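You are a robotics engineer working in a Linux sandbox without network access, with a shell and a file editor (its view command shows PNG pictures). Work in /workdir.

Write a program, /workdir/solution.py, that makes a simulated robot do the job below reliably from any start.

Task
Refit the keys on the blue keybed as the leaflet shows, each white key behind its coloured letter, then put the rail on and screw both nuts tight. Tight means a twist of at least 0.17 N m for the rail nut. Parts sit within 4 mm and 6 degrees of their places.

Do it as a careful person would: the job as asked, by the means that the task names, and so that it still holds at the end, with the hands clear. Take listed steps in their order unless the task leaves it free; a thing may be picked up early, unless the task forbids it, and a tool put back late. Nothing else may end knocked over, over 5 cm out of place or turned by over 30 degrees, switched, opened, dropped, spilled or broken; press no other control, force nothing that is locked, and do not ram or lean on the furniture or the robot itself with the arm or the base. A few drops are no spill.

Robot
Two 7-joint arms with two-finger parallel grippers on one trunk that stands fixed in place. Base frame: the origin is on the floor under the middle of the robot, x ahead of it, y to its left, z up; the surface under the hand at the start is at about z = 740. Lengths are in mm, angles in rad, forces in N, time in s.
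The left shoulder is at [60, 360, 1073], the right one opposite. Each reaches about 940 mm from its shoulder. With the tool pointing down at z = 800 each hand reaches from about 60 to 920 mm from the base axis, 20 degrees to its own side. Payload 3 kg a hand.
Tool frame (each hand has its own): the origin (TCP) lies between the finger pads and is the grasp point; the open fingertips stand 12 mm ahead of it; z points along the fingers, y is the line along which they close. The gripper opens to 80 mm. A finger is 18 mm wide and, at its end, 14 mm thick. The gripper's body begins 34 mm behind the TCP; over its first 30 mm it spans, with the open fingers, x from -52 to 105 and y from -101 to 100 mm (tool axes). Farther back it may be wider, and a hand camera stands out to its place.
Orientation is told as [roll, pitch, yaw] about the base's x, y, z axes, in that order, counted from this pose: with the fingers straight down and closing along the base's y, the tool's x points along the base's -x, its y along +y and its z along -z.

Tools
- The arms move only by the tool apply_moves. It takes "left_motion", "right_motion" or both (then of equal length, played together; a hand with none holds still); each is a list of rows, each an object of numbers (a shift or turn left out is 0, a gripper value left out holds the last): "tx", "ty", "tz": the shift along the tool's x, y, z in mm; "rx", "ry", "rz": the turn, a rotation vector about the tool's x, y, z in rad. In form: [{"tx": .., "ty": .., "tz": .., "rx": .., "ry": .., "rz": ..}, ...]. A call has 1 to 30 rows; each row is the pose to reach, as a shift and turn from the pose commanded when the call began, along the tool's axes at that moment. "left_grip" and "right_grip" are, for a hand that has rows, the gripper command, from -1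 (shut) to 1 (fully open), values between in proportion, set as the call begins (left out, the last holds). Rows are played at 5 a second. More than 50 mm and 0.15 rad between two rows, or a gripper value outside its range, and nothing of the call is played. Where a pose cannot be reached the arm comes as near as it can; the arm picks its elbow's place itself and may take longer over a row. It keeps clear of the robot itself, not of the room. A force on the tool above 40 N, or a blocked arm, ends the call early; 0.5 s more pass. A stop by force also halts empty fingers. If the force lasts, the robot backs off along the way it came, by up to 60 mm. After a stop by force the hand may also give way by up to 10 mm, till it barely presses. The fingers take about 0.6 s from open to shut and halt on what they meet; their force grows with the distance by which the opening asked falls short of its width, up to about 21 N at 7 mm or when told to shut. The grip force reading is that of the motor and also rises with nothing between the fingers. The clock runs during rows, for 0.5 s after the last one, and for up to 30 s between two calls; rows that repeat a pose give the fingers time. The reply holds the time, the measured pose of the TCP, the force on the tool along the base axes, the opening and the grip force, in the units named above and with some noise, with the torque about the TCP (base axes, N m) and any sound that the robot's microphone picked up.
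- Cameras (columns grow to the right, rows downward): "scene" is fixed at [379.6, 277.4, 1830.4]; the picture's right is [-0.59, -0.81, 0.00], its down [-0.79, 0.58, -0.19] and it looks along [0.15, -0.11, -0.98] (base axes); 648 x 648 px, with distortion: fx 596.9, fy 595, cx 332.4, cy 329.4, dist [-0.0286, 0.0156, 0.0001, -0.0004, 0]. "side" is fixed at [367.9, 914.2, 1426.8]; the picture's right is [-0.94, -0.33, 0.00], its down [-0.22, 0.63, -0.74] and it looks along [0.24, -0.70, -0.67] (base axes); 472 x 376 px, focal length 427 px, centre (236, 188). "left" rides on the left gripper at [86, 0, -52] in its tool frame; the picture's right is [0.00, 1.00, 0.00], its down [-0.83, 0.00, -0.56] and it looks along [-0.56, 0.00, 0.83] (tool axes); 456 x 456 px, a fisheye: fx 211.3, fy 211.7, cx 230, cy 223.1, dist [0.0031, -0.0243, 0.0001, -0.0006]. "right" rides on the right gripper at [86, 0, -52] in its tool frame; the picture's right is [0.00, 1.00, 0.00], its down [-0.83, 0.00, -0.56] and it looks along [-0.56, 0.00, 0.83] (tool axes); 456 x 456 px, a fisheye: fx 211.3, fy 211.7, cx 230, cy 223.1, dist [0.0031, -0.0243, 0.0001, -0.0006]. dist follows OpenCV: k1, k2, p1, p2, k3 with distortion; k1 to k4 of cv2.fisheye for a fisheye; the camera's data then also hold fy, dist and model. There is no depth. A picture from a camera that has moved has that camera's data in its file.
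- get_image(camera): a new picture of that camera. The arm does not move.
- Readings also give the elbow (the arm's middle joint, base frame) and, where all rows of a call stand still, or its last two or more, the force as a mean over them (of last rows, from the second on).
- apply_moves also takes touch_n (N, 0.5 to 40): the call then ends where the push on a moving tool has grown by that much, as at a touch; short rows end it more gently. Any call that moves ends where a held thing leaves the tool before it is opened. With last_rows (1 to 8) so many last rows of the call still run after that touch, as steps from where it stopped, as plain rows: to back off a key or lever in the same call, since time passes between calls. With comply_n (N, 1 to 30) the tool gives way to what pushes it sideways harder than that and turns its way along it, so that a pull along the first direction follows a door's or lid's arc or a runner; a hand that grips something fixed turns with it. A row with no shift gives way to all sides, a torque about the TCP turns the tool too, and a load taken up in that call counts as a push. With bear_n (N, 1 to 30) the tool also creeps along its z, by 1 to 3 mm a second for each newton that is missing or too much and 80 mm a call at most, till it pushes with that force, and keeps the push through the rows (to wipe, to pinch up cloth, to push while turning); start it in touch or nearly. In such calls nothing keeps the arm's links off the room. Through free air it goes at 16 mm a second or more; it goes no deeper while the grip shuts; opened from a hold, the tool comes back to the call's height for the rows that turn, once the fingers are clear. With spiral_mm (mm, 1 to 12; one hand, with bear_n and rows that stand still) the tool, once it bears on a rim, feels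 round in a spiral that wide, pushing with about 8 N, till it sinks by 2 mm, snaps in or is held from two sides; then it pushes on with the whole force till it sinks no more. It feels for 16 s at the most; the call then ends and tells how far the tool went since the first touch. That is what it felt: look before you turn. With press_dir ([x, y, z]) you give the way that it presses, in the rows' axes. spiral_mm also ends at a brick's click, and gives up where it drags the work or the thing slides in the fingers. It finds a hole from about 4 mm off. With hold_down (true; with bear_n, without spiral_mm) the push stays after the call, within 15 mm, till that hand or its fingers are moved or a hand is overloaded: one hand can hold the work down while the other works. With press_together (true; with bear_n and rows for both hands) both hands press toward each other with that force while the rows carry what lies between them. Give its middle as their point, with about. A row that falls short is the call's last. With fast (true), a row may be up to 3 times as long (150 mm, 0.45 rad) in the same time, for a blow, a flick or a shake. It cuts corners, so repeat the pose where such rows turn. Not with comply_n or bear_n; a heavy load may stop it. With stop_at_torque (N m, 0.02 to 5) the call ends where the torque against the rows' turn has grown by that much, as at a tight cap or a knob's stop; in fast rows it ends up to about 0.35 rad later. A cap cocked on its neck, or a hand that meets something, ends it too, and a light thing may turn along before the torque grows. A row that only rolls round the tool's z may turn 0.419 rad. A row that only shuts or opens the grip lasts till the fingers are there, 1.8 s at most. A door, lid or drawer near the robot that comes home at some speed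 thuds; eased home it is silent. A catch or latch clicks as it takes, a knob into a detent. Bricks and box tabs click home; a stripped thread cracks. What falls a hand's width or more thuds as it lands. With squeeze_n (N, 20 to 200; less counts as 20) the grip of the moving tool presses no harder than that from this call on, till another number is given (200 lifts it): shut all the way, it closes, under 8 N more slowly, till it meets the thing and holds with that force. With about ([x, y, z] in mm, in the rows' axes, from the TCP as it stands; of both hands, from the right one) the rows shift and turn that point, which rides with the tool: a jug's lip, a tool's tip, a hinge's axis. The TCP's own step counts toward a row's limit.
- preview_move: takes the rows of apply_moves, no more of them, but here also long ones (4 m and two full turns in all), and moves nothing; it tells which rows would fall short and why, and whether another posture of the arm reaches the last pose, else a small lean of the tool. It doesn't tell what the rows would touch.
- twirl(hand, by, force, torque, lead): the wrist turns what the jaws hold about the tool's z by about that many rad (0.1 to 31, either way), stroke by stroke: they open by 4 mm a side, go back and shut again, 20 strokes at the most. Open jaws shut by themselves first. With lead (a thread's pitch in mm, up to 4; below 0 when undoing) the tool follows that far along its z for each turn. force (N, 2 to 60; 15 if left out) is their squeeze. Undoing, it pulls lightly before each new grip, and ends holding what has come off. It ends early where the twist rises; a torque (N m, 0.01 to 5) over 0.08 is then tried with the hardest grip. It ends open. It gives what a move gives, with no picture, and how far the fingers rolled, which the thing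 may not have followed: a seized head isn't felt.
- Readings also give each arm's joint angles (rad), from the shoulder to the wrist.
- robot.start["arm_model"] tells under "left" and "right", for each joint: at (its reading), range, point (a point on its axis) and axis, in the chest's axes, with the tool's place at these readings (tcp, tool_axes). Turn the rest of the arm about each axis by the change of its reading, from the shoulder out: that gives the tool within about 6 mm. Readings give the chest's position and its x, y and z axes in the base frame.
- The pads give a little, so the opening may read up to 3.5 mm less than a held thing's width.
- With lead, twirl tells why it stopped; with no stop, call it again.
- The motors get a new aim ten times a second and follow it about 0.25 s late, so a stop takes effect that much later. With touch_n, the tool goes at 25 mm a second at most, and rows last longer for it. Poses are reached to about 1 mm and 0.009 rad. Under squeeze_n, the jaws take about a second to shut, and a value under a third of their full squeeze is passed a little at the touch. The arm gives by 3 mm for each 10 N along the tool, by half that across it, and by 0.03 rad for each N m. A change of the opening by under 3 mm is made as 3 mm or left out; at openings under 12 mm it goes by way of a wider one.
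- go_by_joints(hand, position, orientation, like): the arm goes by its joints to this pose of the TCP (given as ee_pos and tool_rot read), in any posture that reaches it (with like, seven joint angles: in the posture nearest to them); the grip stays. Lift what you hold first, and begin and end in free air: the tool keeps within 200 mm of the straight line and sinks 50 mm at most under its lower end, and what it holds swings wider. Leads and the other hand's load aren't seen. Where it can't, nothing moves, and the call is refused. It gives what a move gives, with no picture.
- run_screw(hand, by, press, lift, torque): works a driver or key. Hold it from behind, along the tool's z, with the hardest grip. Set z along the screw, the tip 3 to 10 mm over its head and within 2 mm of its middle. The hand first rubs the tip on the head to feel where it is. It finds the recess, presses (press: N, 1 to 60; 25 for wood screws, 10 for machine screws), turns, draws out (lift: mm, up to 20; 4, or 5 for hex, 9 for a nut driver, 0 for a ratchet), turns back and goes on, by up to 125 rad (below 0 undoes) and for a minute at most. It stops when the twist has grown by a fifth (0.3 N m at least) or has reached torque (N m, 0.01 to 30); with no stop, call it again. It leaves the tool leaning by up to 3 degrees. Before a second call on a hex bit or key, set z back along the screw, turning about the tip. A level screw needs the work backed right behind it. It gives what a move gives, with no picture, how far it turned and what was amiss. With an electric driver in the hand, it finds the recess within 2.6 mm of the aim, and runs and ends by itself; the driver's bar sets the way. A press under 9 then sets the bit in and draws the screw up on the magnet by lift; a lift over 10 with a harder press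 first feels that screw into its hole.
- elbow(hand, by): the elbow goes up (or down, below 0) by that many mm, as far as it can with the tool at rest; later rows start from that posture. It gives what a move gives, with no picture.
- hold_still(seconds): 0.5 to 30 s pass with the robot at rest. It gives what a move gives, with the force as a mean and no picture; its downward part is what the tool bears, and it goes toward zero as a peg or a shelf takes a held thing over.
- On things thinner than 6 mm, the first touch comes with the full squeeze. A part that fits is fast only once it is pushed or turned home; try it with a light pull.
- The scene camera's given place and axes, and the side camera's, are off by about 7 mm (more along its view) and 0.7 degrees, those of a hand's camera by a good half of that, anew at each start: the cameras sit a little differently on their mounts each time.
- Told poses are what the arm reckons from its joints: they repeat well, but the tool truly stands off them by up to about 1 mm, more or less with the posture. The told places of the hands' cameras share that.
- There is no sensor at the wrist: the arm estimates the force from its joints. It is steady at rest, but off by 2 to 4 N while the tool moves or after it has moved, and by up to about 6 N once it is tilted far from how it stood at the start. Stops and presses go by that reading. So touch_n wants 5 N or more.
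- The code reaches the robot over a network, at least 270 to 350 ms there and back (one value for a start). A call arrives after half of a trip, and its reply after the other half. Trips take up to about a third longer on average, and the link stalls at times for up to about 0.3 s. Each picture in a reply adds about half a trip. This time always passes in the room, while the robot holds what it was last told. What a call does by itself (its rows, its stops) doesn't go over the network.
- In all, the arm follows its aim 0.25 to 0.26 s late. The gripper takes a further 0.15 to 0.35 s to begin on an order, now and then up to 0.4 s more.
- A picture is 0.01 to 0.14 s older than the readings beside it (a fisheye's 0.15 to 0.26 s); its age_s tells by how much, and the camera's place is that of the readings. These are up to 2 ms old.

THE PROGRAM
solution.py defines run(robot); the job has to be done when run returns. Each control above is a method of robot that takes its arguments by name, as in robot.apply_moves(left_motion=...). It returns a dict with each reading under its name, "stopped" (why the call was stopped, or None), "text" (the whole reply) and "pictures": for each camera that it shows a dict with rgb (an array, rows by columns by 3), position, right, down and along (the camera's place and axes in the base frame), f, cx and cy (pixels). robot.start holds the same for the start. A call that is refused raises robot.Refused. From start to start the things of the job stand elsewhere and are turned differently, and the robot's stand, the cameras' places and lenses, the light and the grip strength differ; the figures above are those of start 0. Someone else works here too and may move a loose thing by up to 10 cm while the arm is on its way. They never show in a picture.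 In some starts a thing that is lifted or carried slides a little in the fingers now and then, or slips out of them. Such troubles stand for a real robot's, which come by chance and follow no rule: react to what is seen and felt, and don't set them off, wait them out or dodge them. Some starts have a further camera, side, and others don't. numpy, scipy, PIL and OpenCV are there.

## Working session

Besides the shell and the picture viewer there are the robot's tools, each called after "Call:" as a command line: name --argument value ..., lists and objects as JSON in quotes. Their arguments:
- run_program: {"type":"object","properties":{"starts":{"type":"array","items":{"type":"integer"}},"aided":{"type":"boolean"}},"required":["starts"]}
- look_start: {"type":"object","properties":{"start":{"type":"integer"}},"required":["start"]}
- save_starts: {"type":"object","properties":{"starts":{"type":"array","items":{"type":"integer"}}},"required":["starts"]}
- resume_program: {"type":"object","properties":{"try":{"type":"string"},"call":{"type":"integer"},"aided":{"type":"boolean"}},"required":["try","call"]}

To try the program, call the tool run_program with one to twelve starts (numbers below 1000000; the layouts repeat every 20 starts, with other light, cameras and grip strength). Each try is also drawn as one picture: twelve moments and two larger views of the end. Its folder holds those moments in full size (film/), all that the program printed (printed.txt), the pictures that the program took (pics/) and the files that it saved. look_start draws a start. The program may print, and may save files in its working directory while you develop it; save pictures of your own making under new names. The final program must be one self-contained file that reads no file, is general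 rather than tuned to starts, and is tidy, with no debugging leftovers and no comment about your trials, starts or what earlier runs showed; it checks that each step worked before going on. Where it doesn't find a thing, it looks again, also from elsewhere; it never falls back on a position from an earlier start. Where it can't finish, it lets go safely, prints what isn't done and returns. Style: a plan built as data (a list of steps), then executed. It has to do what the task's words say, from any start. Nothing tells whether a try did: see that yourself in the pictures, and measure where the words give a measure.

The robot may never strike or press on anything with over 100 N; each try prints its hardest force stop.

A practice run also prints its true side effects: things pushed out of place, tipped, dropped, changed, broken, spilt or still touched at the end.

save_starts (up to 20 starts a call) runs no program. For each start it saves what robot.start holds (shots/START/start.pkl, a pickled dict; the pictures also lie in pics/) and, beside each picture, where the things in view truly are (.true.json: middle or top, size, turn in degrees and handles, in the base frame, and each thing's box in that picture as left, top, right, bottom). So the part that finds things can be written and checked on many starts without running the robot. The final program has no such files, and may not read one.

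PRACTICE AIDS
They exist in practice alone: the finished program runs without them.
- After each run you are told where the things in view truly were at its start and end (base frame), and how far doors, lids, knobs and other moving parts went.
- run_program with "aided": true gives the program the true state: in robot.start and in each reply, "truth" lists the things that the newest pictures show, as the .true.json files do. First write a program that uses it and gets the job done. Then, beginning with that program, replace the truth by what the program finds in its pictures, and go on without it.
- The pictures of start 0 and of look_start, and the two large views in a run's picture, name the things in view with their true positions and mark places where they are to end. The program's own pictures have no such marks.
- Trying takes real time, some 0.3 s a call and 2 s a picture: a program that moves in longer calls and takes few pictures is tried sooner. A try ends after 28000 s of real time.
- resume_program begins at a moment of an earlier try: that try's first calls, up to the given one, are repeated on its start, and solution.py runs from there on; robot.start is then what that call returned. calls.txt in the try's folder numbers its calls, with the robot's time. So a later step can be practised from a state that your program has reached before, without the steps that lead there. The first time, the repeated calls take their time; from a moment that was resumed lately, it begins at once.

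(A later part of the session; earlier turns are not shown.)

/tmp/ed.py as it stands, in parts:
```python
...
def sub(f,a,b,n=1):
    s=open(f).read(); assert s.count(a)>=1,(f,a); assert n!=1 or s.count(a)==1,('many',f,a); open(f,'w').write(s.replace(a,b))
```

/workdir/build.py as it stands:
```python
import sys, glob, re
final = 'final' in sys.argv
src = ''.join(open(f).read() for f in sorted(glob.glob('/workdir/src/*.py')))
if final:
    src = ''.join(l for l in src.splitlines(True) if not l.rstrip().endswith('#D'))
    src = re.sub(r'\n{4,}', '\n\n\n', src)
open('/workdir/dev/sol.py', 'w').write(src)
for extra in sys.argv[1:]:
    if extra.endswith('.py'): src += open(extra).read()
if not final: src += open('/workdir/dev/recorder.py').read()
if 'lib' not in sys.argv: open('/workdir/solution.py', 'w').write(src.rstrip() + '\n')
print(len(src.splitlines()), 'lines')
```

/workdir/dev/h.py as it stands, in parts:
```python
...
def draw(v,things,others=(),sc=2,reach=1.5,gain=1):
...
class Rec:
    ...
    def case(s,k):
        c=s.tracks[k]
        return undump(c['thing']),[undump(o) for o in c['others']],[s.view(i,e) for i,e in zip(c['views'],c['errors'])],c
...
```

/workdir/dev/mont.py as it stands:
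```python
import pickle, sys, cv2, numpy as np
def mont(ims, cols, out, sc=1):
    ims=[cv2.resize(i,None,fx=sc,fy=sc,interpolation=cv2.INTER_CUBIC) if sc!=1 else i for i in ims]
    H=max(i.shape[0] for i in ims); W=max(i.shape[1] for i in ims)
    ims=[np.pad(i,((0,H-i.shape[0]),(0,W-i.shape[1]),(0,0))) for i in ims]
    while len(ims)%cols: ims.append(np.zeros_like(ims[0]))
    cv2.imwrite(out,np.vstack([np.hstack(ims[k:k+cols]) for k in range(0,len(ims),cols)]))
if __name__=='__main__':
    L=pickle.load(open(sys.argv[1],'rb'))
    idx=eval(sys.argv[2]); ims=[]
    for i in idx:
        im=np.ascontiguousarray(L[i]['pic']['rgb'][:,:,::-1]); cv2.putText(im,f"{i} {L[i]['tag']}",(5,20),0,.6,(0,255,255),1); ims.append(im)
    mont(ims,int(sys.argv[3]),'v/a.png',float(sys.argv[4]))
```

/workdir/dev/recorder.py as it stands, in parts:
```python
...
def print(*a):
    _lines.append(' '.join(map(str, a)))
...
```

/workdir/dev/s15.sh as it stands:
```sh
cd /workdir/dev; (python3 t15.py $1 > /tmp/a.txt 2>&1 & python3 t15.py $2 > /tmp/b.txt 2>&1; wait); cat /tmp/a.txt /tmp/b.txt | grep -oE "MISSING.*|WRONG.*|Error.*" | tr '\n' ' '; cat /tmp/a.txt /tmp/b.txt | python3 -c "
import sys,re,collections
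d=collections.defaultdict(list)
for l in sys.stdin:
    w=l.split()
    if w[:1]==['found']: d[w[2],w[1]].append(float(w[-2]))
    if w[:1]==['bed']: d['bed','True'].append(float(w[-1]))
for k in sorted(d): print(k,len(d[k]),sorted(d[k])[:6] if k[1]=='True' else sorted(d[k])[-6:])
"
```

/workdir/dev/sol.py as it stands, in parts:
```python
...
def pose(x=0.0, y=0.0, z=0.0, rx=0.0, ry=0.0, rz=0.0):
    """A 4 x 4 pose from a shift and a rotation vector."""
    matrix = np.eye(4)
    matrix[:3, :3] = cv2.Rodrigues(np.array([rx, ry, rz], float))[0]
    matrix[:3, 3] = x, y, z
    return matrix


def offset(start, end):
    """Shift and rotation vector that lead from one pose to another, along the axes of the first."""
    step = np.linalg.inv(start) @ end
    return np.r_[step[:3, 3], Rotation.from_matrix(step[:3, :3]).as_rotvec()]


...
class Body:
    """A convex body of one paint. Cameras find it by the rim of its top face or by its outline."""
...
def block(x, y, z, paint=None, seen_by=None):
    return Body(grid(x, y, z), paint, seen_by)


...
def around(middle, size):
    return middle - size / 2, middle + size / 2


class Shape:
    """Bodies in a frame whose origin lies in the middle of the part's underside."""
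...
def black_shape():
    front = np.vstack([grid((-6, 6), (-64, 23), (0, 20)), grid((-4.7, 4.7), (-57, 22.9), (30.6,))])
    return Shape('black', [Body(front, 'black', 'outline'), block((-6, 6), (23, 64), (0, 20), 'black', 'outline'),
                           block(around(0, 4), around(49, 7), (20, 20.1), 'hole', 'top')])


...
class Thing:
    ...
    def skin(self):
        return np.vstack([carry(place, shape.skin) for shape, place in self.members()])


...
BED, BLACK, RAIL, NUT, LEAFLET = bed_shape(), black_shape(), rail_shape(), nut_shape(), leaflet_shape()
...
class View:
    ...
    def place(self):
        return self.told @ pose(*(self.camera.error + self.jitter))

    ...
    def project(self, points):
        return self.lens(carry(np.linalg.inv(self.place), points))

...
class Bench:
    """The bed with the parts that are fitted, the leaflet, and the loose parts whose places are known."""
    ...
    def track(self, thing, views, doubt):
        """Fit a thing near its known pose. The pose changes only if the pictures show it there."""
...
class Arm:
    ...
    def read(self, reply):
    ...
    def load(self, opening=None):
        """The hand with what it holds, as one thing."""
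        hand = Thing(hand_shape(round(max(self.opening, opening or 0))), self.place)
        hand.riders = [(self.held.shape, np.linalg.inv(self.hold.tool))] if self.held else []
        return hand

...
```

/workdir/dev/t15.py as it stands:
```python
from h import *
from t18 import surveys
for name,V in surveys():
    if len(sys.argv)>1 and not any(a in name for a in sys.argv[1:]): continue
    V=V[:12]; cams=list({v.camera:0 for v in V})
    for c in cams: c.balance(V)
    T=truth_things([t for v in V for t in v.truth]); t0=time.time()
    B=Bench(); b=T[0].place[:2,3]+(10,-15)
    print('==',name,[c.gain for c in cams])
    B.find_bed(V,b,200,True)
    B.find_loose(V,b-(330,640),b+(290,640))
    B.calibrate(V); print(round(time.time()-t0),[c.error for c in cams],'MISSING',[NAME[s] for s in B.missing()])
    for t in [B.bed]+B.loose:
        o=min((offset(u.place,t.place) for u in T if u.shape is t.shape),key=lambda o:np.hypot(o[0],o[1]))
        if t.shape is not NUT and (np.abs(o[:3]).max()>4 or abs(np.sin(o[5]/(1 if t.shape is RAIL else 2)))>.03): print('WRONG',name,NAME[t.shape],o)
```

View /workdir/v/a.png

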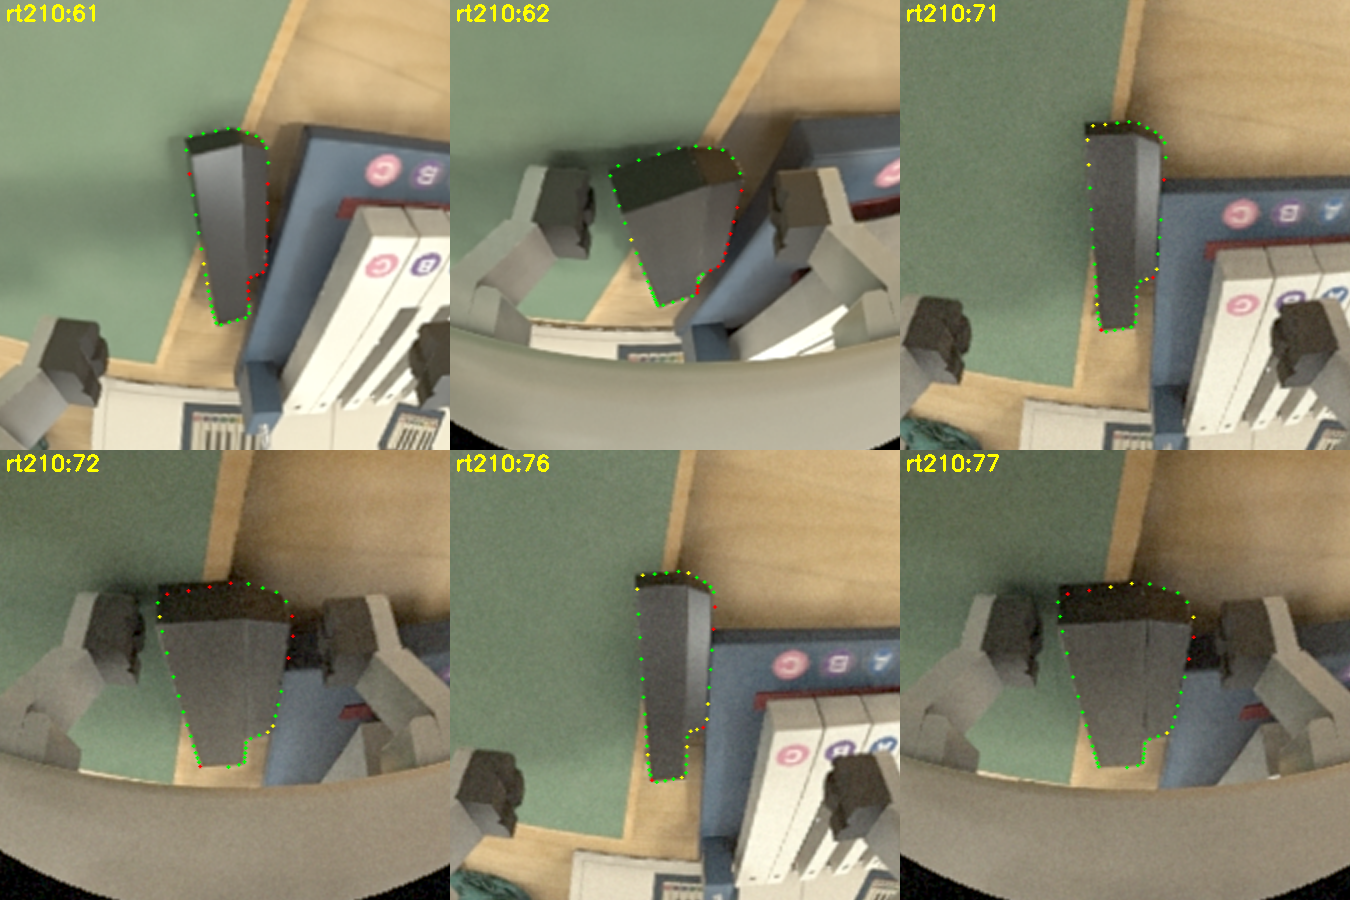

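```bash
cd /workdir; cat dev/t32.sh dev/t32.py; python3 build.py lib; cd dev; timeout 560 bash t32.sh 2>&1 | tail -30 | cut -c1-220
```

```text
cd /workdir; python3 build.py lib >/dev/null; cd dev; python3 t32.py 0 & python3 t32.py 1; wait; python3 - <<'P'
import pickle,numpy as np
np.set_printoptions(precision=2,suppress=True,linewidth=170)
O=sum((pickle.load(open(f'/tmp/b{h}.pkl','rb')) for h in(0,1)),[])
for key in sorted({o[:2] for o in O}):
    L=[o for o in O if o[:2]==key]; good=sorted((o for o in L if o[2]==0 and o[4]<3),key=lambda o:o[3]); bad=sorted((o for o in L if o[4]>=3.5),key=lambda o:-o[3])
    if not good: continue
    lost=sum(o[2]==0 and o[4]>=3 and o[7]<5 for o in L)
    print(*key,len(good),'lost',lost,'right',np.array([o[3] for o in good[:3]+[good[len(good)//2]]]),good[0][6],'sd',np.std([o[5] for o in good],axis=0),'wrong',np.array([o[3] for o in bad[:3]]),np.array([o[4] for o in bad[:3]]))
P
# benchmark of tracks: right vs wrong matches. usage: t32.py half
from h import *
import collections, sol
sol.print=lambda *a:None
half=int(sys.argv[1]); out=[]; rng=np.random.default_rng(half)
runs=sorted(glob.glob('/workdir/runs/01[3-9]_*/rec.pkl'))[half::2]
for run in runs:
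    r=Rec(run.split('/')[-2]); cnt=collections.Counter()
    for k,c in enumerate(r.tracks):
        if len(c['views'])!=1 or c['thing'][0]=='leaflet': continue
        vv=r.log['views'][c['views'][0]]; tr=vv['truth']; name=c['thing'][0]; kind=undump(c['thing']).shape.kind; by=c['by']
        if not tr: continue
        if kind=='bed': by='held' if vv['opening']<40 else 'open'
        if by=='pick' and vv['opening']<60: by='between'
        cnt[kind,by]+=1
        if cnt[kind,by]>(2 if kind=='bed' else 3) and (c['after'][3]>.7 or cnt[kind,by,0]>2): continue
        cnt[kind,by,0]+=c['after'][3]<=.7
        t,others,V,c=r.case(k); v=V[0]; v.rgb=v.rgb/v.camera.gain*vv['gain']
        T=[u for u in truth_things(tr) if u.name==name]
        if kind=='nut' and by!='see_nut' or by=='see_held': T=[undump(c['after'])] if c['after'][3]>.4 else []
        if not T: continue
        p0=t.place; t0=min(T,key=lambda u:np.linalg.norm(u.place[:3,3]-p0[:3,3])); d0=np.linalg.norm(t0.place[:3,3]-p0[:3,3])
        if kind=='nut' and d0>8: continue
        b=Bench(); b.bed=next((o for o in others if o.shape is BED),t); b.loose=[o for o in others+[t] if o.shape not in (BED,LEAFLET)]
        GOOD_MATCH[kind]=0
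        for trial in range(1 if by in('see_held','see_nut') else 2):
            t.place=p0@pose(*rng.normal(size=3)*(10,14,0),rz=rng.normal()*.12) if trial else p0
            b.track(t,V,c['doubt']); off=min(np.abs(offset(u.place,tw)*[1,.6,.5,0,0,60*(kind!='nut')]).max() for u in T for tw in twins(t.shape,t.place))
            out.append((kind,by,trial,float(t.match),float(off),offset(t0.place,t.place)[:3],r.run[4:]+':'+str(k),d0))
pickle.dump(out,open(f'/tmp/b{half}.pkl','wb'))
1849 lines
bed held 61 lost 0 right [0.05 0.33 0.5  0.77] start39:10 sd [0.85 0.7  1.  ] wrong [0.37 0.36 0.33] [ 6.58  7.78 28.9 ]
bed open 50 lost 0 right [0.6  0.65 0.66 0.75] start27:109 sd [0.69 0.69 1.01] wrong [0.3  0.26 0.26] [13.53 14.8  27.28]
black between 47 lost 1 right [0.64 0.65 0.68 0.82] start27:89 sd [0.67 1.28 1.2 ] wrong [0.85 0.82 0.69] [130.92 128.7    6.15]
black pick 42 lost 1 right [0.66 0.71 0.72 0.84] start49:45 sd [0.69 1.28 1.09] wrong [0.95 0.95 0.89] [  5.86   8.85 130.39]
black see_held 51 lost 1 right [0.   0.   0.62 0.82] start39:4 sd [0.1  0.08 0.06] wrong [0.29] [5.13]
nut between 34 lost 0 right [0.77 0.78 0.79 0.87] start53:79 sd [0.04 0.08 0.07] wrong [0.22 0.15 0.13] [ 9.44  9.86 11.82]
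nut pick 37 lost 0 right [0.78 0.78 0.81 0.91] start48:87 sd [0.06 0.12 0.09] wrong [0.27 0.18 0.16] [ 7.62  7.48 12.46]
nut see_held 29 lost 0 right [0.75 0.75 0.76 0.86] start22:78 sd [0.03 0.2  0.12] wrong [] []
nut see_nut 39 lost 0 right [0.68 0.69 0.71 0.83] start39:30 sd [0.74 0.72 0.63] wrong [] []
rail between 19 lost 0 right [0.69 0.72 0.72 0.8 ] start43:76 sd [0.76 0.8  0.86] wrong [0.65 0.6  0.38] [5.51 5.28 4.95]
rail pick 19 lost 0 right [0.74 0.82 0.86 0.89] start39:1 sd [0.69 0.68 0.87] wrong [0.57 0.57 0.57] [14.26 10.95 11.09]
rail see_held 21 lost 0 right [0.62 0.65 0.67 0.77] start24:73 sd [0.13 0.33 0.43] wrong [] []
white between 47 lost 0 right [0.75 0.9  0.94 0.98] start50:9 sd [0.64 0.78 1.12] wrong [0.52 0.49 0.49] [11.64 16.97 12.05]
white pick 48 lost 0 right [0.72 0.98 0.98 0.98] start50:8 sd [0.71 0.85 1.04] wrong [0.5  0.48 0.44] [11.4  10.81 10.51]
white see_held 48 lost 0 right [0.55 0.68 0.69 0.85] start45:19 sd [0.17 0.05 0.1 ] wrong [] []
```

```bash
cd /workdir; cat > dev/t42.py <<'E'
# black keys: first look in the hand, and the look between the fingers, redone
from h import *
import sol
sol.print=lambda *a:None
half=int(sys.argv[1]); out=[]
for run in sorted(glob.glob('/workdir/runs/0[12][139]_*/rec.pkl'))[half::2]:
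    r=Rec(run.split('/')[-2]); prev=None
    if r.run[:3] in('011','013'): continue
    for k,c in enumerate(r.tracks):
        if c['thing'][0]!='black': continue
        first_=c['by']=='see_held' and prev=='pick'; prev=c['by']
        if not first_: continue
        t,others,V,c=r.case(k); v=V[0]; v.rgb=v.rgb/v.camera.gain*r.log['views'][c['views'][0]]['gain']
        b=Bench(); b.bed=next((o for o in others if o.shape is BED),t); b.loose=[o for o in others+[t] if o.shape not in (BED,LEAFLET)]
        p0=t.place; b.track(t,V,c['doubt']); fe=offset(p0@pose(0,-64,0),t.place@pose(0,-64,0))[:3]
        out.append((r.run+':'+str(k),t.match,*fe,offset(p0,v.tool)[1]))
pickle.dump(out,open(f'/tmp/b{half}.pkl','wb'))
E
cat > dev/t42.sh <<'E'
cd /workdir; python3 build.py lib >/dev/null; cd dev; python3 t42.py 0 & python3 t42.py 1; wait; python3 - <<'P'
import pickle,numpy as np
np.set_printoptions(precision=2,suppress=True,linewidth=170)
O=sum((pickle.load(open(f'/tmp/b{h}.pkl','rb')) for h in(0,1)),[]); A=np.array([o[1:] for o in O])
print(len(A),'match',np.sort(A[:,0])[[0,1,2,3,4,len(A)//2]],'median',np.median(A[:,1:4],0),'mad',np.median(np.abs(A[:,1:4]-np.median(A[:,1:4],0)),0))
for o in sorted(O,key=lambda o:-abs(o[3]))[:10]: print(o[0],np.array(o[1:]))
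P
E
bash dev/t42.sh
python3 - <<'E'
exec(open('/tmp/ed.py').read())
sub('src/b_shapes.py',"""    return Shape('black', [Body(front, 'black', 'outline'), block((-6, 6), (23, 64), (0, 20), 'black', 'outline'),
                           block(around(0, 4), around(49, 7), (20, 20.1), 'hole', 'top')])
""","""    shape = Shape('black', [Body(front, 'black', 'outline'), block((-6, 6), (23, 64), (0, 20), 'black', 'outline'),
                            block(around(0, 4), around(49, 7), (20, 20.1), 'hole', 'top')])
    shape.paints[shape.edges[:, 0, 1] < -63] = 'hole'  # the glossy front mirrors what lies before it
    return shape
""")
E
sed -i "s/'hole'/'dark'/g" src/*.py; bash dev/t42.sh
```

```text
113 match [0.65 0.67 0.67 0.68 0.69 0.82] median [-0.26 -0.09  0.02] mad [0.42 0.25 0.91]
019_start50:110 [ 0.88 -0.42 -3.81  3.3   1.85]
019_start50:49 [ 0.85 -1.22 -3.36  2.94  1.41]
019_start48:78 [ 0.82 -0.72  2.39 -1.15  3.1 ]
023_start210:48 [ 0.74  0.63  2.    0.97 15.6 ]
023_start201:73 [ 0.87  0.34  1.83  0.32 37.11]
019_start50:74 [ 0.88 -0.12 -1.62 -0.3   4.26]
023_start201:100 [ 0.83  0.54 -1.59  0.56 37.12]
023_start206:59 [ 0.78 -0.74  1.53 -5.09 37.35]
019_start49:71 [0.86 0.08 1.42 0.39 5.08]
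021_start105:64 [ 0.78 -1.49  1.28 -0.41 38.31]
113 match [0.65 0.67 0.67 0.68 0.7  0.82] median [-0.26 -0.11  0.02] mad [0.42 0.27 0.87]
019_start50:110 [ 0.91 -0.35 -4.08  5.05  1.85]
019_start50:49 [ 0.83 -1.21 -3.44  3.51  1.41]
023_start201:73 [ 0.85  0.43 -2.11  0.62 37.11]
023_start201:100 [ 0.83  0.54 -1.58  0.56 37.12]
019_start50:74 [ 0.91 -0.19 -1.56 -0.81  4.26]
023_start206:59 [ 0.8  -0.74  1.54 -5.09 37.35]
019_start48:78 [ 0.87 -0.33 -1.48  0.12  3.1 ]
019_start49:71 [0.86 0.24 1.42 0.36 5.08]
021_start105:64 [ 0.78 -1.49  1.28 -0.41 38.31]
023_start201:107 [ 0.81  0.12 -1.26 -0.33 37.92]
```

```bash
cd /workdir/dev; cat > t41.py <<'E'
from h import *
ims=[]
for a in sys.argv[1:]:
    run,k=a.split(':'); r=Rec(run)
    t,others,V,c=r.case(int(k)); v=V[0]; v.rgb=v.rgb/v.camera.gain*r.log['views'][c['views'][0]]['gain']
    b=Bench(); b.bed=next((o for o in others if o.shape is BED),t); b.loose=[o for o in others+[t] if o.shape not in (BED,LEAFLET)]
    p0=t.place; b.track(t,V,c['doubt']); print(a,round(t.match,2),offset(p0,t.place).round(3))
    im=draw(V[0],[t],others,sc=3,gain=1.7); px=V[0].project(t.skin()).clip(0,455)*3
    x=int(np.median(px[:,0])); y0=int(px[:,1].min())-60; y0=max(0,min(y0,1368-800))
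    ims.append(im[y0:y0+800,x-130:x+130].copy()); cv2.putText(ims[-1],a[-7:],(5,20),0,0.7,(0,255,255),2)
cv2.imwrite('/workdir/v/a.png',np.hstack(ims))
E
python3 t41.py 023_start201:73 019_start50:110 019_start50:49 019_start48:78 023_start206:59; grep -A9 "fit the black key" ../runs/019_start50/log.txt | grep -E "held|down|seated|^fit" | cut -c1-110 | head -40
```

```text
023_start201:73 0.85 [ 0.32  -2.113  0.584 -0.001  0.002  0.002]
019_start50:110 0.91 [-0.238 -4.095  3.707 -0.021 -0.002 -0.002]
019_start50:49 0.83 [-0.751 -3.453  2.531 -0.015  0.013 -0.007]
019_start48:78 0.87 [-0.124 -1.486  0.993  0.014 -0.004 -0.003]
023_start206:59 0.8 [-1.106  1.476 -2.244  0.044 -0.008  0.006]
fit the black key C sharp 0 314
  STOP left [551.1 503.8 829.6] stopped in row 4 (left hand): the held thing left the tool; the commanded pose
fit the black key C sharp: the part slipped out of the fingers
fit the black key C sharp 1 327
  held [-0.725 -3.37   2.27  -0.01   0.016 -0.008] 0.85 bed [ 0.447  0.205 -0.316  0.001 -0.001 -0.001] 0.84
  held [-1.066 -1.279  0.47  -0.016  0.036 -0.003] 0.85 bed [ 0.14  -0.445 -0.217  0.    -0.     0.001] 0.87
  held [ 0.562  0.659 -0.37   0.012  0.001  0.   ] 0.7 bed [-0.058  0.145  0.178  0.    -0.    -0.   ] 0.82
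fit the black key D sharp 0 372
  held [-0.149 -0.296  1.209 -0.026  0.019 -0.004] 0.77 bed [ 0.217 -0.075 -0.449  0.    -0.    -0.   ] 0.84
  held [-0.405 -0.462  1.552 -0.017  0.015 -0.004] 0.67 bed [ 0.043 -0.01   0.248  0.    -0.    -0.   ] 0.85
  down: rise 14.3 left [-0.4 -0.3 -7.3] z 821.1 F [-0.1, -0.3, -0.1]
  held [ 0.579 -4.232 -0.125 -0.03  -0.035  0.005] 0.7 bed [-0.046  0.106 -0.344  0.     0.001  0.001] 0.84
fit the black key F sharp 0 413
  held [-0.303 -0.208  1.101  0.     0.008 -0.005] 0.85 bed [ 0.075  0.117  0.126 -0.001 -0.001 -0.001] 0.84
  down: rise 12.2 left [-0.2 -0.2 -0. ] z 813.6 F [-0.1, -0.6, 1.7]
  seated True (np.float64(0.7), 5, np.float64(0.3)) bed 0.77
fit the black key G sharp 0 440
  held [-0.081 -1.642 -2.117 -0.028  0.007 -0.001] 0.88 bed [-0.164 -0.094  0.051 -0.     0.002 -0.001] 0.8
  held [-0.544 -0.352  1.027 -0.014  0.01  -0.001] 0.84 bed [ 0.052  0.19   0.123 -0.     0.001  0.   ] 0.8
  held [-0.416 -0.694  0.88  -0.014  0.01  -0.001] 0.88 bed [-0.027 -0.33  -0.043 -0.001  0.001 -0.   ] 0.8
  down: rise 11.7 left [ -1.1  -0.3 -10.7] z 824.7 F [0.1, -1.0, -0.8]
fit the black key G sharp: the part does not go onto its pins
fit the black key G sharp 1 540
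fit the black key G sharp: the part is not between the fingers
fit the black key G sharp 2 578
  held [-0.285 -0.495  0.564  0.008 -0.003 -0.001] 0.72 bed [-0.496  0.054 -0.309 -0.001  0.    -0.001] 0.83
  down: rise 12.2 left [0.6 0.2 0. ] z 813.4 F [-1.5, -0.9, 0.7]
  seated True (np.float64(0.86), 9, np.float64(0.9)) bed 0.78
fit the black key A sharp 0 632
  held [-0.495 -3.814  2.885 -0.007  0.013  0.001] 0.88 bed [ 0.181 -0.041  0.216 -0.     0.     0.003] 0.81
  held [-0.162 -0.388 -0.321  0.001 -0.    -0.002] 0.76 bed [-0.033 -0.185 -0.416 -0.     0.     0.001] 0.8
  down: rise 14.1 left [ 1.  -0.2  0.5] z 812.7 F [0.3, -0.7, -0.1]
  seated True (np.float64(0.85), 9, np.float64(0.7)) bed 0.8
```

View /workdir/v/a.png

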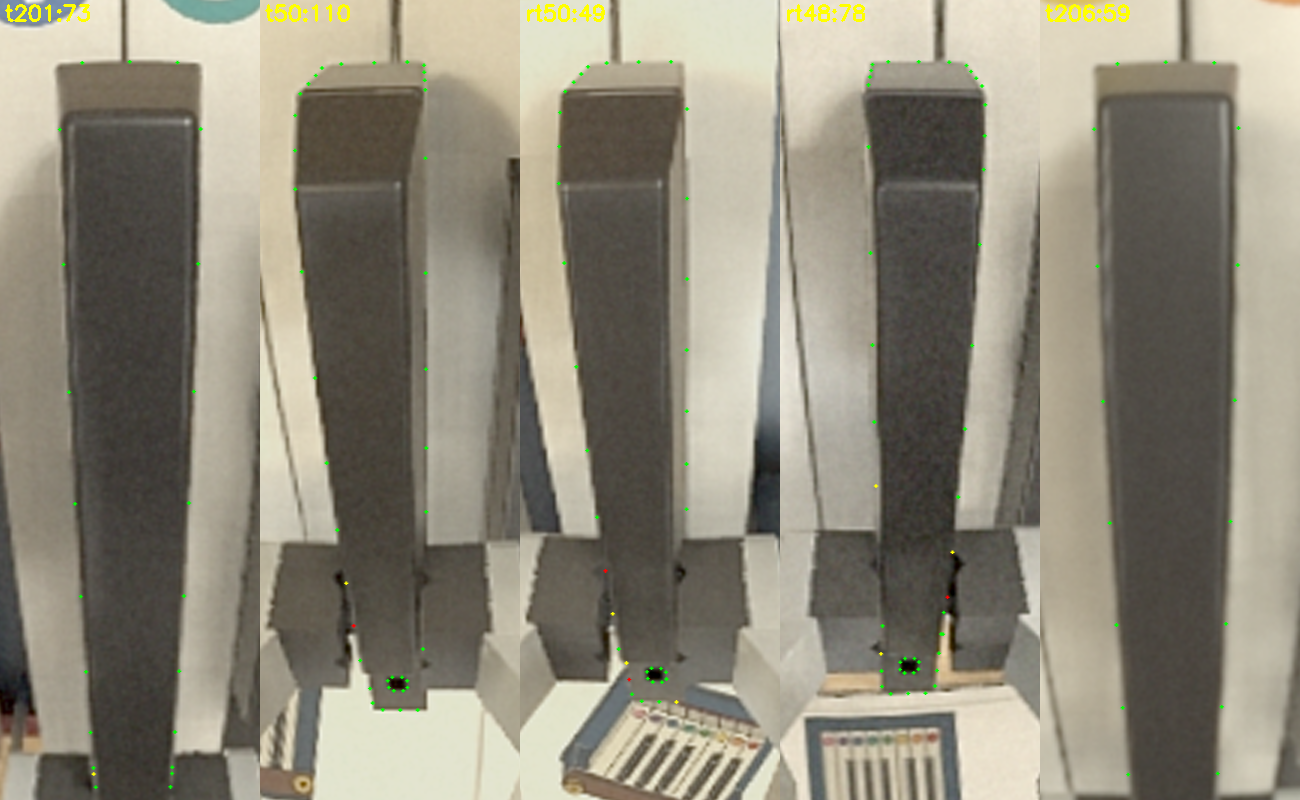

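```bash
cd /workdir/dev; timeout 560 bash s15.sh "009 010" "006" 2>&1 | tail -40 | cut -c1-200; cd ..; python3 build.py; rm -rf src_024; cp -r src src_024
```

```text
MISSING [] MISSING [] MISSING [] MISSING [] MISSING [] MISSING [] MISSING [] MISSING [] MISSING [] MISSING [] MISSING [] MISSING [] ('bed', 'True') 12 [0.76, 0.79, 0.8, 0.82, 0.82, 0.82]
('black', 'False') 76 [0.87, 0.91, 0.91, 0.92, 0.93, 0.93]
('black', 'True') 60 [0.72, 0.73, 0.78, 0.78, 0.78, 0.8]
('nut', 'True') 24 [0.81, 0.87, 0.9, 0.91, 0.91, 0.91]
('rail', 'True') 12 [0.72, 0.75, 0.76, 0.83, 0.84, 0.85]
('white', 'False') 5 [0.66, 0.66, 0.67, 0.7, 0.72]
('white', 'True') 96 [0.85, 0.85, 0.88, 0.9, 0.9, 0.93]
1851 lines
```

Call:
run_program --starts '[220,222,224,225,234,237,239,235]'

```text
start 220: the program ran to its end; ended at 1088 s after 405 calls; force stops 0; side effects: none; picture: runs/024_start220/film.png
truly, at the start (base frame, mm): blue keybed middle [689.0, 141.0, 781.0], turned -94.0 degrees; red dot key middle [620.0, -127.0, 759.0], turned -90.0 degrees; black key middle [631.0, 516.0, 764.0], turned -91.0 degrees; orange dot key middle [604.0, 470.0, 759.0], turned -91.0 degrees; black key middle [646.0, -80.0, 764.0], turned -90.0 degrees; yellow dot key middle [600.0, 329.0, 759.0], turned -91.0 degrees; green dot key middle [620.0, -268.0, 759.0], turned -90.0 degrees; black key middle [627.0, 375.0, 764.0], turned -91.0 degrees; teal dot key middle [640.0, 581.0, 759.0], turned -90.0 degrees; black key middle [646.0, -221.0, 764.0], turned -90.0 degrees; blue dot key middle [643.0, -31.0, 759.0], turned 85.0 degrees; black key middle [780.0, -94.0, 764.0], turned 0.0 degrees; purple dot key middle [609.0, -168.0, 759.0], turned 88.0 degrees; pink dot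 key middle [603.0, 423.0, 759.0], turned -91.0 degrees; key rail middle [763.0, 442.0, 763.0], turned -91.0 degrees; rail nut middle [780.0, -210.0, 756.0], turned -90.0 degrees
truly, at the end (base frame, mm): blue keybed middle [689.0, 142.0, 781.0], turned -94.0 degrees; red dot key middle [702.0, 223.0, 777.0], turned -94.0 degrees; black key middle [728.0, 212.0, 782.0], turned -94.0 degrees; orange dot key middle [701.0, 199.0, 777.0], turned -94.0 degrees; black key middle [723.0, 143.0, 782.0], turned -94.0 degrees; yellow dot key middle [699.0, 176.0, 777.0], turned -94.0 degrees; green dot key middle [697.0, 153.0, 777.0], turned -94.0 degrees; black key middle [726.0, 184.0, 782.0], turned -94.0 degrees; teal dot key middle [695.0, 129.0, 777.0], turned -94.0 degrees; black key middle [720.0, 89.0, 782.0], turned -94.0 degrees; blue dot key middle [694.0, 106.0, 777.0], turned -94.0 degrees; black key middle [721.0, 116.0, 782.0], turned -94.0 degrees; purple dot key middle [693.0, 83.0, 777.0], turned -94.0 degrees; pink dot key middle [691.0, 59.0, 777.0], turned -94.0 degrees; key rail middle [772.0, 137.0, 805.0], turned -94.0 degrees; rail nut middle [778.0, 244.0, 818.0], turned -92.0 degrees

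real 1431 cpu 83

start 222: the program ran to its end; ended at 1070 s after 397 calls; force stops 0; side effects: none; picture: runs/024_start222/film.png
truly, at the start (base frame, mm): blue keybed middle [651.0, 1.0, 781.0], turned -96.0 degrees; red dot key middle [570.0, -277.0, 759.0], turned -90.0 degrees; black key middle [596.0, 370.0, 764.0], turned -90.0 degrees; orange dot key middle [570.0, 323.0, 759.0], turned -90.0 degrees; black key middle [596.0, -230.0, 764.0], turned -90.0 degrees; yellow dot key middle [570.0, 182.0, 759.0], turned -90.0 degrees; green dot key middle [571.0, -420.0, 759.0], turned 83.0 degrees; black key middle [596.0, 229.0, 764.0], turned -90.0 degrees; teal dot key middle [570.0, 417.0, 759.0], turned -90.0 degrees; black key middle [596.0, -371.0, 764.0], turned -90.0 degrees; blue dot key middle [570.0, -183.0, 759.0], turned -90.0 degrees; black key middle [730.0, -244.0, 764.0], turned 0.0 degrees; purple dot key middle [570.0, -324.0, 759.0], turned -90.0 degrees; pink dot key middle [570.0, 276.0, 759.0], turned -90.0 degrees; key rail middle [730.0, 300.0, 763.0], turned -90.0 degrees; rail nut middle [730.0, -360.0, 756.0], turned -90.0 degrees
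truly, at the end (base frame, mm): blue keybed middle [650.0, 0.0, 781.0], turned -95.0 degrees; red dot key middle [666.0, 81.0, 777.0], turned -95.0 degrees; black key middle [690.0, 70.0, 782.0], turned -95.0 degrees; orange dot key middle [663.0, 58.0, 777.0], turned -95.0 degrees; black key middle [679.0, -53.0, 782.0], turned -95.0 degrees; yellow dot key middle [662.0, 35.0, 777.0], turned -95.0 degrees; green dot key middle [659.0, 11.0, 777.0], turned -95.0 degrees; black key middle [688.0, 41.0, 782.0], turned -95.0 degrees; teal dot key middle [657.0, -12.0, 777.0], turned -95.0 degrees; black key middle [682.0, -26.0, 782.0], turned -95.0 degrees; blue dot key middle [654.0, -36.0, 777.0], turned -95.0 degrees; black key middle [683.0, 1.0, 782.0], turned -96.0 degrees; purple dot key middle [652.0, -59.0, 777.0], turned -95.0 degrees; pink dot key middle [650.0, -82.0, 777.0], turned -96.0 degrees; key rail middle [733.0, -8.0, 805.0], turned -95.0 degrees; rail nut middle [743.0, 100.0, 818.0], turned -80.0 degrees

real 1406 cpu 83

start 224: the program ran to its end; ended at 1265 s after 476 calls; force stops 0; side effects: none; picture: runs/024_start224/film.png
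truly, at the start (base frame, mm): blue keybed middle [748.0, -14.0, 781.0], turned -92.0 degrees; red dot key middle [670.0, -277.0, 759.0], turned -90.0 degrees; black key middle [671.0, 379.0, 764.0], turned -87.0 degrees; orange dot key middle [647.0, 331.0, 759.0], turned -87.0 degrees; black key middle [696.0, -230.0, 764.0], turned -90.0 degrees; yellow dot key middle [653.0, 190.0, 759.0], turned -87.0 degrees; green dot key middle [670.0, -417.0, 759.0], turned -90.0 degrees; black key middle [677.0, 238.0, 764.0], turned -87.0 degrees; teal dot key middle [643.0, 425.0, 759.0], turned -87.0 degrees; black key middle [696.0, -371.0, 764.0], turned -90.0 degrees; blue dot key middle [670.0, -183.0, 759.0], turned -90.0 degrees; black key middle [830.0, -244.0, 764.0], turned 0.0 degrees; purple dot key middle [670.0, -324.0, 759.0], turned -90.0 degrees; pink dot key middle [649.0, 284.0, 759.0], turned -87.0 degrees; key rail middle [808.0, 314.0, 763.0], turned -87.0 degrees; rail nut middle [830.0, -360.0, 756.0], turned -90.0 degrees
truly, at the end (base frame, mm): blue keybed middle [722.0, -15.0, 781.0], turned -89.0 degrees; red dot key middle [728.0, 67.0, 777.0], turned -89.0 degrees; black key middle [754.0, 58.0, 782.0], turned -89.0 degrees; orange dot key middle [727.0, 44.0, 777.0], turned -89.0 degrees; black key middle [756.0, -38.0, 782.0], turned -88.0 degrees; yellow dot key middle [729.0, 20.0, 777.0], turned -88.0 degrees; green dot key middle [729.0, -4.0, 777.0], turned -89.0 degrees; black key middle [754.0, 30.0, 782.0], turned -89.0 degrees; teal dot key middle [731.0, -27.0, 777.0], turned -88.0 degrees; black key middle [756.0, -11.0, 782.0], turned -89.0 degrees; blue dot key middle [730.0, -50.0, 777.0], turned -89.0 degrees;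 black key middle [756.0, -65.0, 782.0], turned -88.0 degrees; purple dot key middle [731.0, -74.0, 777.0], turned -89.0 degrees; pink dot key middle [731.0, -97.0, 777.0], turned -89.0 degrees; key rail middle [804.0, -13.0, 805.0], turned -89.0 degrees; rail nut middle [801.0, 95.0, 818.0], turned -145.0 degrees
put the left nut on: the part is not between the fingers
real 1563 cpu 90

start 225: the program ran to its end; ended at 1092 s after 403 calls; force stops 0; side effects: none; picture: runs/024_start225/film.png
truly, at the start (base frame, mm): blue keybed middle [658.0, 85.0, 781.0], turned -91.0 degrees; red dot key middle [570.0, -177.0, 759.0], turned -90.0 degrees; black key middle [587.0, 468.0, 764.0], turned -86.0 degrees; orange dot key middle [564.0, 420.0, 759.0], turned -86.0 degrees; black key middle [596.0, -130.0, 764.0], turned -90.0 degrees; yellow dot key middle [573.0, 279.0, 759.0], turned -86.0 degrees; green dot key middle [570.0, -318.0, 759.0], turned -90.0 degrees; black key middle [596.0, 328.0, 764.0], turned -86.0 degrees; teal dot key middle [558.0, 514.0, 759.0], turned -86.0 degrees; black key middle [596.0, -271.0, 764.0], turned -90.0 degrees; blue dot key middle [570.0, -83.0, 759.0], turned -90.0 degrees; black key middle [730.0, -144.0, 764.0], turned 0.0 degrees; purple dot key middle [570.0, -224.0, 759.0], turned -90.0 degrees; pink dot key middle [567.0, 373.0, 759.0], turned -86.0 degrees; key rail middle [726.0, 407.0, 763.0], turned -86.0 degrees; rail nut middle [730.0, -260.0, 756.0], turned -90.0 degrees
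truly, at the end (base frame, mm): blue keybed middle [659.0, 85.0, 781.0], turned -91.0 degrees; red dot key middle [667.0, 167.0, 777.0], turned -91.0 degrees; black key middle [693.0, 157.0, 782.0], turned -91.0 degrees; orange dot key middle [668.0, 144.0, 777.0], turned -91.0 degrees; black key middle [692.0, 88.0, 782.0], turned -91.0 degrees; yellow dot key middle [667.0, 120.0, 777.0], turned -91.0 degrees; green dot key middle [667.0, 97.0, 777.0], turned -91.0 degrees; black key middle [694.0, 129.0, 782.0], turned -91.0 degrees; teal dot key middle [665.0, 74.0, 777.0], turned -91.0 degrees; black key middle [692.0, 35.0, 782.0], turned -91.0 degrees; blue dot key middle [665.0, 50.0, 777.0], turned -91.0 degrees; black key middle [692.0, 62.0, 782.0], turned -91.0 degrees; purple dot key middle [665.0, 27.0, 777.0], turned -91.0 degrees; pink dot key middle [665.0, 3.0, 777.0], turned -91.0 degrees; key rail middle [741.0, 84.0, 805.0], turned -91.0 degrees; rail nut middle [743.0, 192.0, 818.0], turned -91.0 degrees

real 1368 cpu 82

start 234: the program ran to its end; ended at 1263 s after 477 calls; force stops 0; side effects: none; picture: runs/024_start234/film.png
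truly, at the start (base frame, mm): blue keybed middle [704.0, 35.0, 781.0], turned -90.0 degrees; red dot key middle [598.0, -225.0, 759.0], turned -90.0 degrees; black key middle [643.0, 420.0, 764.0], turned -87.0 degrees; orange dot key middle [620.0, 371.0, 759.0], turned -87.0 degrees; black key middle [624.0, -178.0, 764.0], turned -90.0 degrees; yellow dot key middle [629.0, 230.0, 759.0], turned -87.0 degrees; green dot key middle [586.0, -372.0, 759.0], turned -75.0 degrees; black key middle [652.0, 279.0, 764.0], turned -87.0 degrees; teal dot key middle [615.0, 465.0, 759.0], turned -87.0 degrees; black key middle [625.0, -319.0, 764.0], turned -90.0 degrees; blue dot key middle [598.0, -131.0, 759.0], turned -90.0 degrees; black key middle [770.0, -202.0, 764.0], turned 91.0 degrees; purple dot key middle [599.0, -272.0, 759.0], turned -90.0 degrees; pink dot key middle [623.0, 324.0, 759.0], turned -87.0 degrees; key rail middle [781.0, 357.0, 763.0], turned -87.0 degrees; rail nut middle [759.0, -308.0, 756.0], turned -90.0 degrees
truly, at the end (base frame, mm): blue keybed middle [705.0, 35.0, 781.0], turned -90.0 degrees; red dot key middle [712.0, 117.0, 777.0], turned -90.0 degrees; black key middle [739.0, 108.0, 782.0], turned -90.0 degrees; orange dot key middle [712.0, 93.0, 777.0], turned -90.0 degrees; black key middle [739.0, 38.0, 782.0], turned -89.0 degrees; yellow dot key middle [713.0, 70.0, 777.0], turned -90.0 degrees; green dot key middle [713.0, 46.0, 777.0], turned -90.0 degrees; black key middle [738.0, 79.0, 782.0], turned -90.0 degrees; teal dot key middle [713.0, 23.0, 777.0], turned -90.0 degrees; black key middle [739.0, 11.0, 782.0], turned -89.0 degrees; blue dot key middle [713.0, 0.0, 777.0], turned -90.0 degrees; black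 key middle [739.0, -15.0, 782.0], turned -90.0 degrees; purple dot key middle [713.0, -24.0, 777.0], turned -90.0 degrees; pink dot key middle [713.0, -47.0, 777.0], turned -90.0 degrees; key rail middle [787.0, 34.0, 805.0], turned -90.0 degrees; rail nut middle [787.0, 143.0, 818.0], turned 175.0 degrees
fit the white key C: the part slipped out of the fingers
fit the black key A sharp: the part slipped out of the fingers
put the left nut on: the part slipped out of the fingers
real 1664 cpu 105

start 237: the program ran to its end; ended at 1183 s after 449 calls; force stops 0; side effects: none; picture: runs/024_start237/film.png
truly, at the start (base frame, mm): blue keybed middle [676.0, 100.0, 781.0], turned -87.0 degrees; red dot key middle [620.0, -177.0, 759.0], turned -90.0 degrees; black key middle [646.0, 470.0, 764.0], turned -90.0 degrees; orange dot key middle [620.0, 423.0, 759.0], turned -90.0 degrees; black key middle [646.0, -130.0, 764.0], turned -90.0 degrees; yellow dot key middle [620.0, 282.0, 759.0], turned -90.0 degrees; green dot key middle [620.0, -318.0, 759.0], turned -90.0 degrees; black key middle [646.0, 329.0, 764.0], turned -90.0 degrees; teal dot key middle [620.0, 517.0, 759.0], turned -90.0 degrees; black key middle [646.0, -271.0, 764.0], turned -90.0 degrees; blue dot key middle [620.0, -83.0, 759.0], turned -90.0 degrees; black key middle [780.0, -144.0, 764.0], turned 0.0 degrees; purple dot key middle [620.0, -224.0, 759.0], turned -90.0 degrees; pink dot key middle [602.0, 372.0, 759.0], turned 82.0 degrees; key rail middle [780.0, 400.0, 763.0], turned -90.0 degrees; rail nut middle [780.0, -260.0, 756.0], turned -90.0 degrees
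truly, at the end (base frame, mm): blue keybed middle [673.0, 98.0, 781.0], turned -88.0 degrees; red dot key middle [677.0, 180.0, 777.0], turned -88.0 degrees; black key middle [704.0, 171.0, 782.0], turned -88.0 degrees; orange dot key middle [679.0, 157.0, 777.0], turned -88.0 degrees; black key middle [706.0, 102.0, 782.0], turned -88.0 degrees; yellow dot key middle [679.0, 133.0, 777.0], turned -88.0 degrees; green dot key middle [679.0, 110.0, 777.0], turned -88.0 degrees; black key middle [704.0, 143.0, 782.0], turned -88.0 degrees; teal dot key middle [681.0, 86.0, 777.0], turned -88.0 degrees; black key middle [708.0, 49.0, 782.0], turned -88.0 degrees; blue dot key middle [681.0, 63.0, 777.0], turned -88.0 degrees; black key middle [706.0, 75.0, 782.0], turned -89.0 degrees; purple dot key middle [682.0, 39.0, 777.0], turned -88.0 degrees; pink dot key middle [683.0, 16.0, 777.0], turned -88.0 degrees; key rail middle [755.0, 100.0, 805.0], turned -88.0 degrees; rail nut middle [752.0, 208.0, 818.0], turned -92.0 degrees
put the right nut on: the part slipped out of the fingers
real 1455 cpu 88

start 239: the program ran to its end; ended at 996 s after 384 calls; force stops 0; side effects: none; picture: runs/024_start239/film.png
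truly, at the start (base frame, mm): blue keybed middle [601.0, 149.0, 781.0], turned -97.0 degrees; red dot key middle [514.0, -130.0, 759.0], turned -91.0 degrees; black key middle [546.0, 520.0, 764.0], turned -90.0 degrees; orange dot key middle [520.0, 473.0, 759.0], turned -90.0 degrees; black key middle [540.0, -84.0, 764.0], turned -91.0 degrees; yellow dot key middle [520.0, 332.0, 759.0], turned -90.0 degrees; green dot key middle [500.0, -286.0, 759.0], turned -113.0 degrees; black key middle [546.0, 379.0, 764.0], turned -90.0 degrees; teal dot key middle [520.0, 567.0, 759.0], turned -90.0 degrees; black key middle [538.0, -225.0, 764.0], turned -91.0 degrees; blue dot key middle [515.0, -36.0, 759.0], turned -91.0 degrees; black key middle [674.0, -101.0, 764.0], turned -1.0 degrees; purple dot key middle [513.0, -177.0, 759.0], turned -91.0 degrees; pink dot key middle [520.0, 426.0, 759.0], turned -90.0 degrees; key rail middle [680.0, 450.0, 763.0], turned -90.0 degrees; rail nut middle [672.0, -217.0, 756.0], turned -91.0 degrees
truly, at the end (base frame, mm): blue keybed middle [601.0, 149.0, 781.0], turned -97.0 degrees; red dot key middle [617.0, 230.0, 777.0], turned -97.0 degrees; black key middle [643.0, 217.0, 782.0], turned -97.0 degrees; orange dot key middle [616.0, 207.0, 777.0], turned -97.0 degrees; black key middle [634.0, 148.0, 782.0], turned -97.0 degrees; yellow dot key middle [613.0, 183.0, 777.0], turned -97.0 degrees; green dot key middle [610.0, 160.0, 777.0], turned -97.0 degrees; black key middle [640.0, 189.0, 782.0], turned -97.0 degrees; teal dot key middle [607.0, 137.0, 777.0], turned -97.0 degrees; black key middle [628.0, 95.0, 782.0], turned -98.0 degrees; blue dot key middle [603.0, 113.0, 777.0], turned -97.0 degrees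; black key middle [632.0, 122.0, 782.0], turned -97.0 degrees; purple dot key middle [601.0, 90.0, 777.0], turned -97.0 degrees; pink dot key middle [597.0, 67.0, 777.0], turned -97.0 degrees; key rail middle [682.0, 139.0, 805.0], turned -97.0 degrees; rail nut middle [696.0, 246.0, 818.0], turned 22.0 degrees
fit the white key C: the part is not between the fingers
real 1399 cpu 85

start 235: the program ran to its end; ended at 2031 s after 813 calls; force stops 1, the hardest at 40 N; side effects: none; picture: runs/024_start235/film.png
truly, at the start (base frame, mm): blue keybed middle [692.0, 101.0, 781.0], turned -88.0 degrees; red dot key middle [620.0, -177.0, 759.0], turned -90.0 degrees; black key middle [617.0, 474.0, 764.0], turned -87.0 degrees; orange dot key middle [594.0, 426.0, 759.0], turned -87.0 degrees; black key middle [646.0, -130.0, 764.0], turned -90.0 degrees; yellow dot key middle [600.0, 285.0, 759.0], turned -87.0 degrees; green dot key middle [620.0, -317.0, 759.0], turned -90.0 degrees; black key middle [624.0, 334.0, 764.0], turned -87.0 degrees; teal dot key middle [589.0, 520.0, 759.0], turned -87.0 degrees; black key middle [646.0, -271.0, 764.0], turned -90.0 degrees; blue dot key middle [620.0, -83.0, 759.0], turned -90.0 degrees; black key middle [780.0, -144.0, 764.0], turned 0.0 degrees; purple dot key middle [620.0, -224.0, 759.0], turned -90.0 degrees; pink dot key middle [596.0, 379.0, 759.0], turned -87.0 degrees; key rail middle [754.0, 410.0, 763.0], turned -87.0 degrees; rail nut middle [780.0, -260.0, 756.0], turned -90.0 degrees
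truly, at the end (base frame, mm): blue keybed middle [684.0, 98.0, 781.0], turned -92.0 degrees; red dot key middle [694.0, 180.0, 777.0], turned -92.0 degrees; black key middle [720.0, 169.0, 782.0], turned -92.0 degrees; orange dot key middle [694.0, 156.0, 777.0], turned -92.0 degrees; black key middle [717.0, 100.0, 782.0], turned -92.0 degrees; yellow dot key middle [693.0, 133.0, 777.0], turned -92.0 degrees; green dot key middle [693.0, 109.0, 777.0], turned -92.0 degrees; black key middle [719.0, 141.0, 782.0], turned -92.0 degrees; teal dot key middle [691.0, 86.0, 777.0], turned -92.0 degrees; black key middle [715.0, 46.0, 782.0], turned -92.0 degrees; blue dot key middle [691.0, 62.0, 777.0], turned -92.0 degrees; black key middle [716.0, 73.0, 782.0], turned -92.0 degrees; purple dot key middle [690.0, 38.0, 777.0], turned -92.0 degrees; pink dot key middle [688.0, 15.0, 777.0], turned -92.0 degrees; key rail middle [766.0, 95.0, 805.0], turned -92.0 degrees; rail nut middle [771.0, 203.0, 818.0], turned -90.0 degrees
key G: the part slipped out of the fingers
fit the white key C: the part is not to be seen
fit the white key C: the fingers did not close on the part
fit the white key C: the part cannot be brought to its seat
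fit the white key C: the part is not where it was
put the right nut on: the part slipped out of the fingers
put the right nut on: the part is not between the fingers
put the right nut on: the part is not between the fingers
put the right nut on: the part is not between the fingers
put the right nut on: the part is not seen to sit on its seat
put the right nut on: the part is not to be seen
put the right nut on: the part is not to be seen
put the right nut on: the part is not to be seen
real 2337 cpu 345
```

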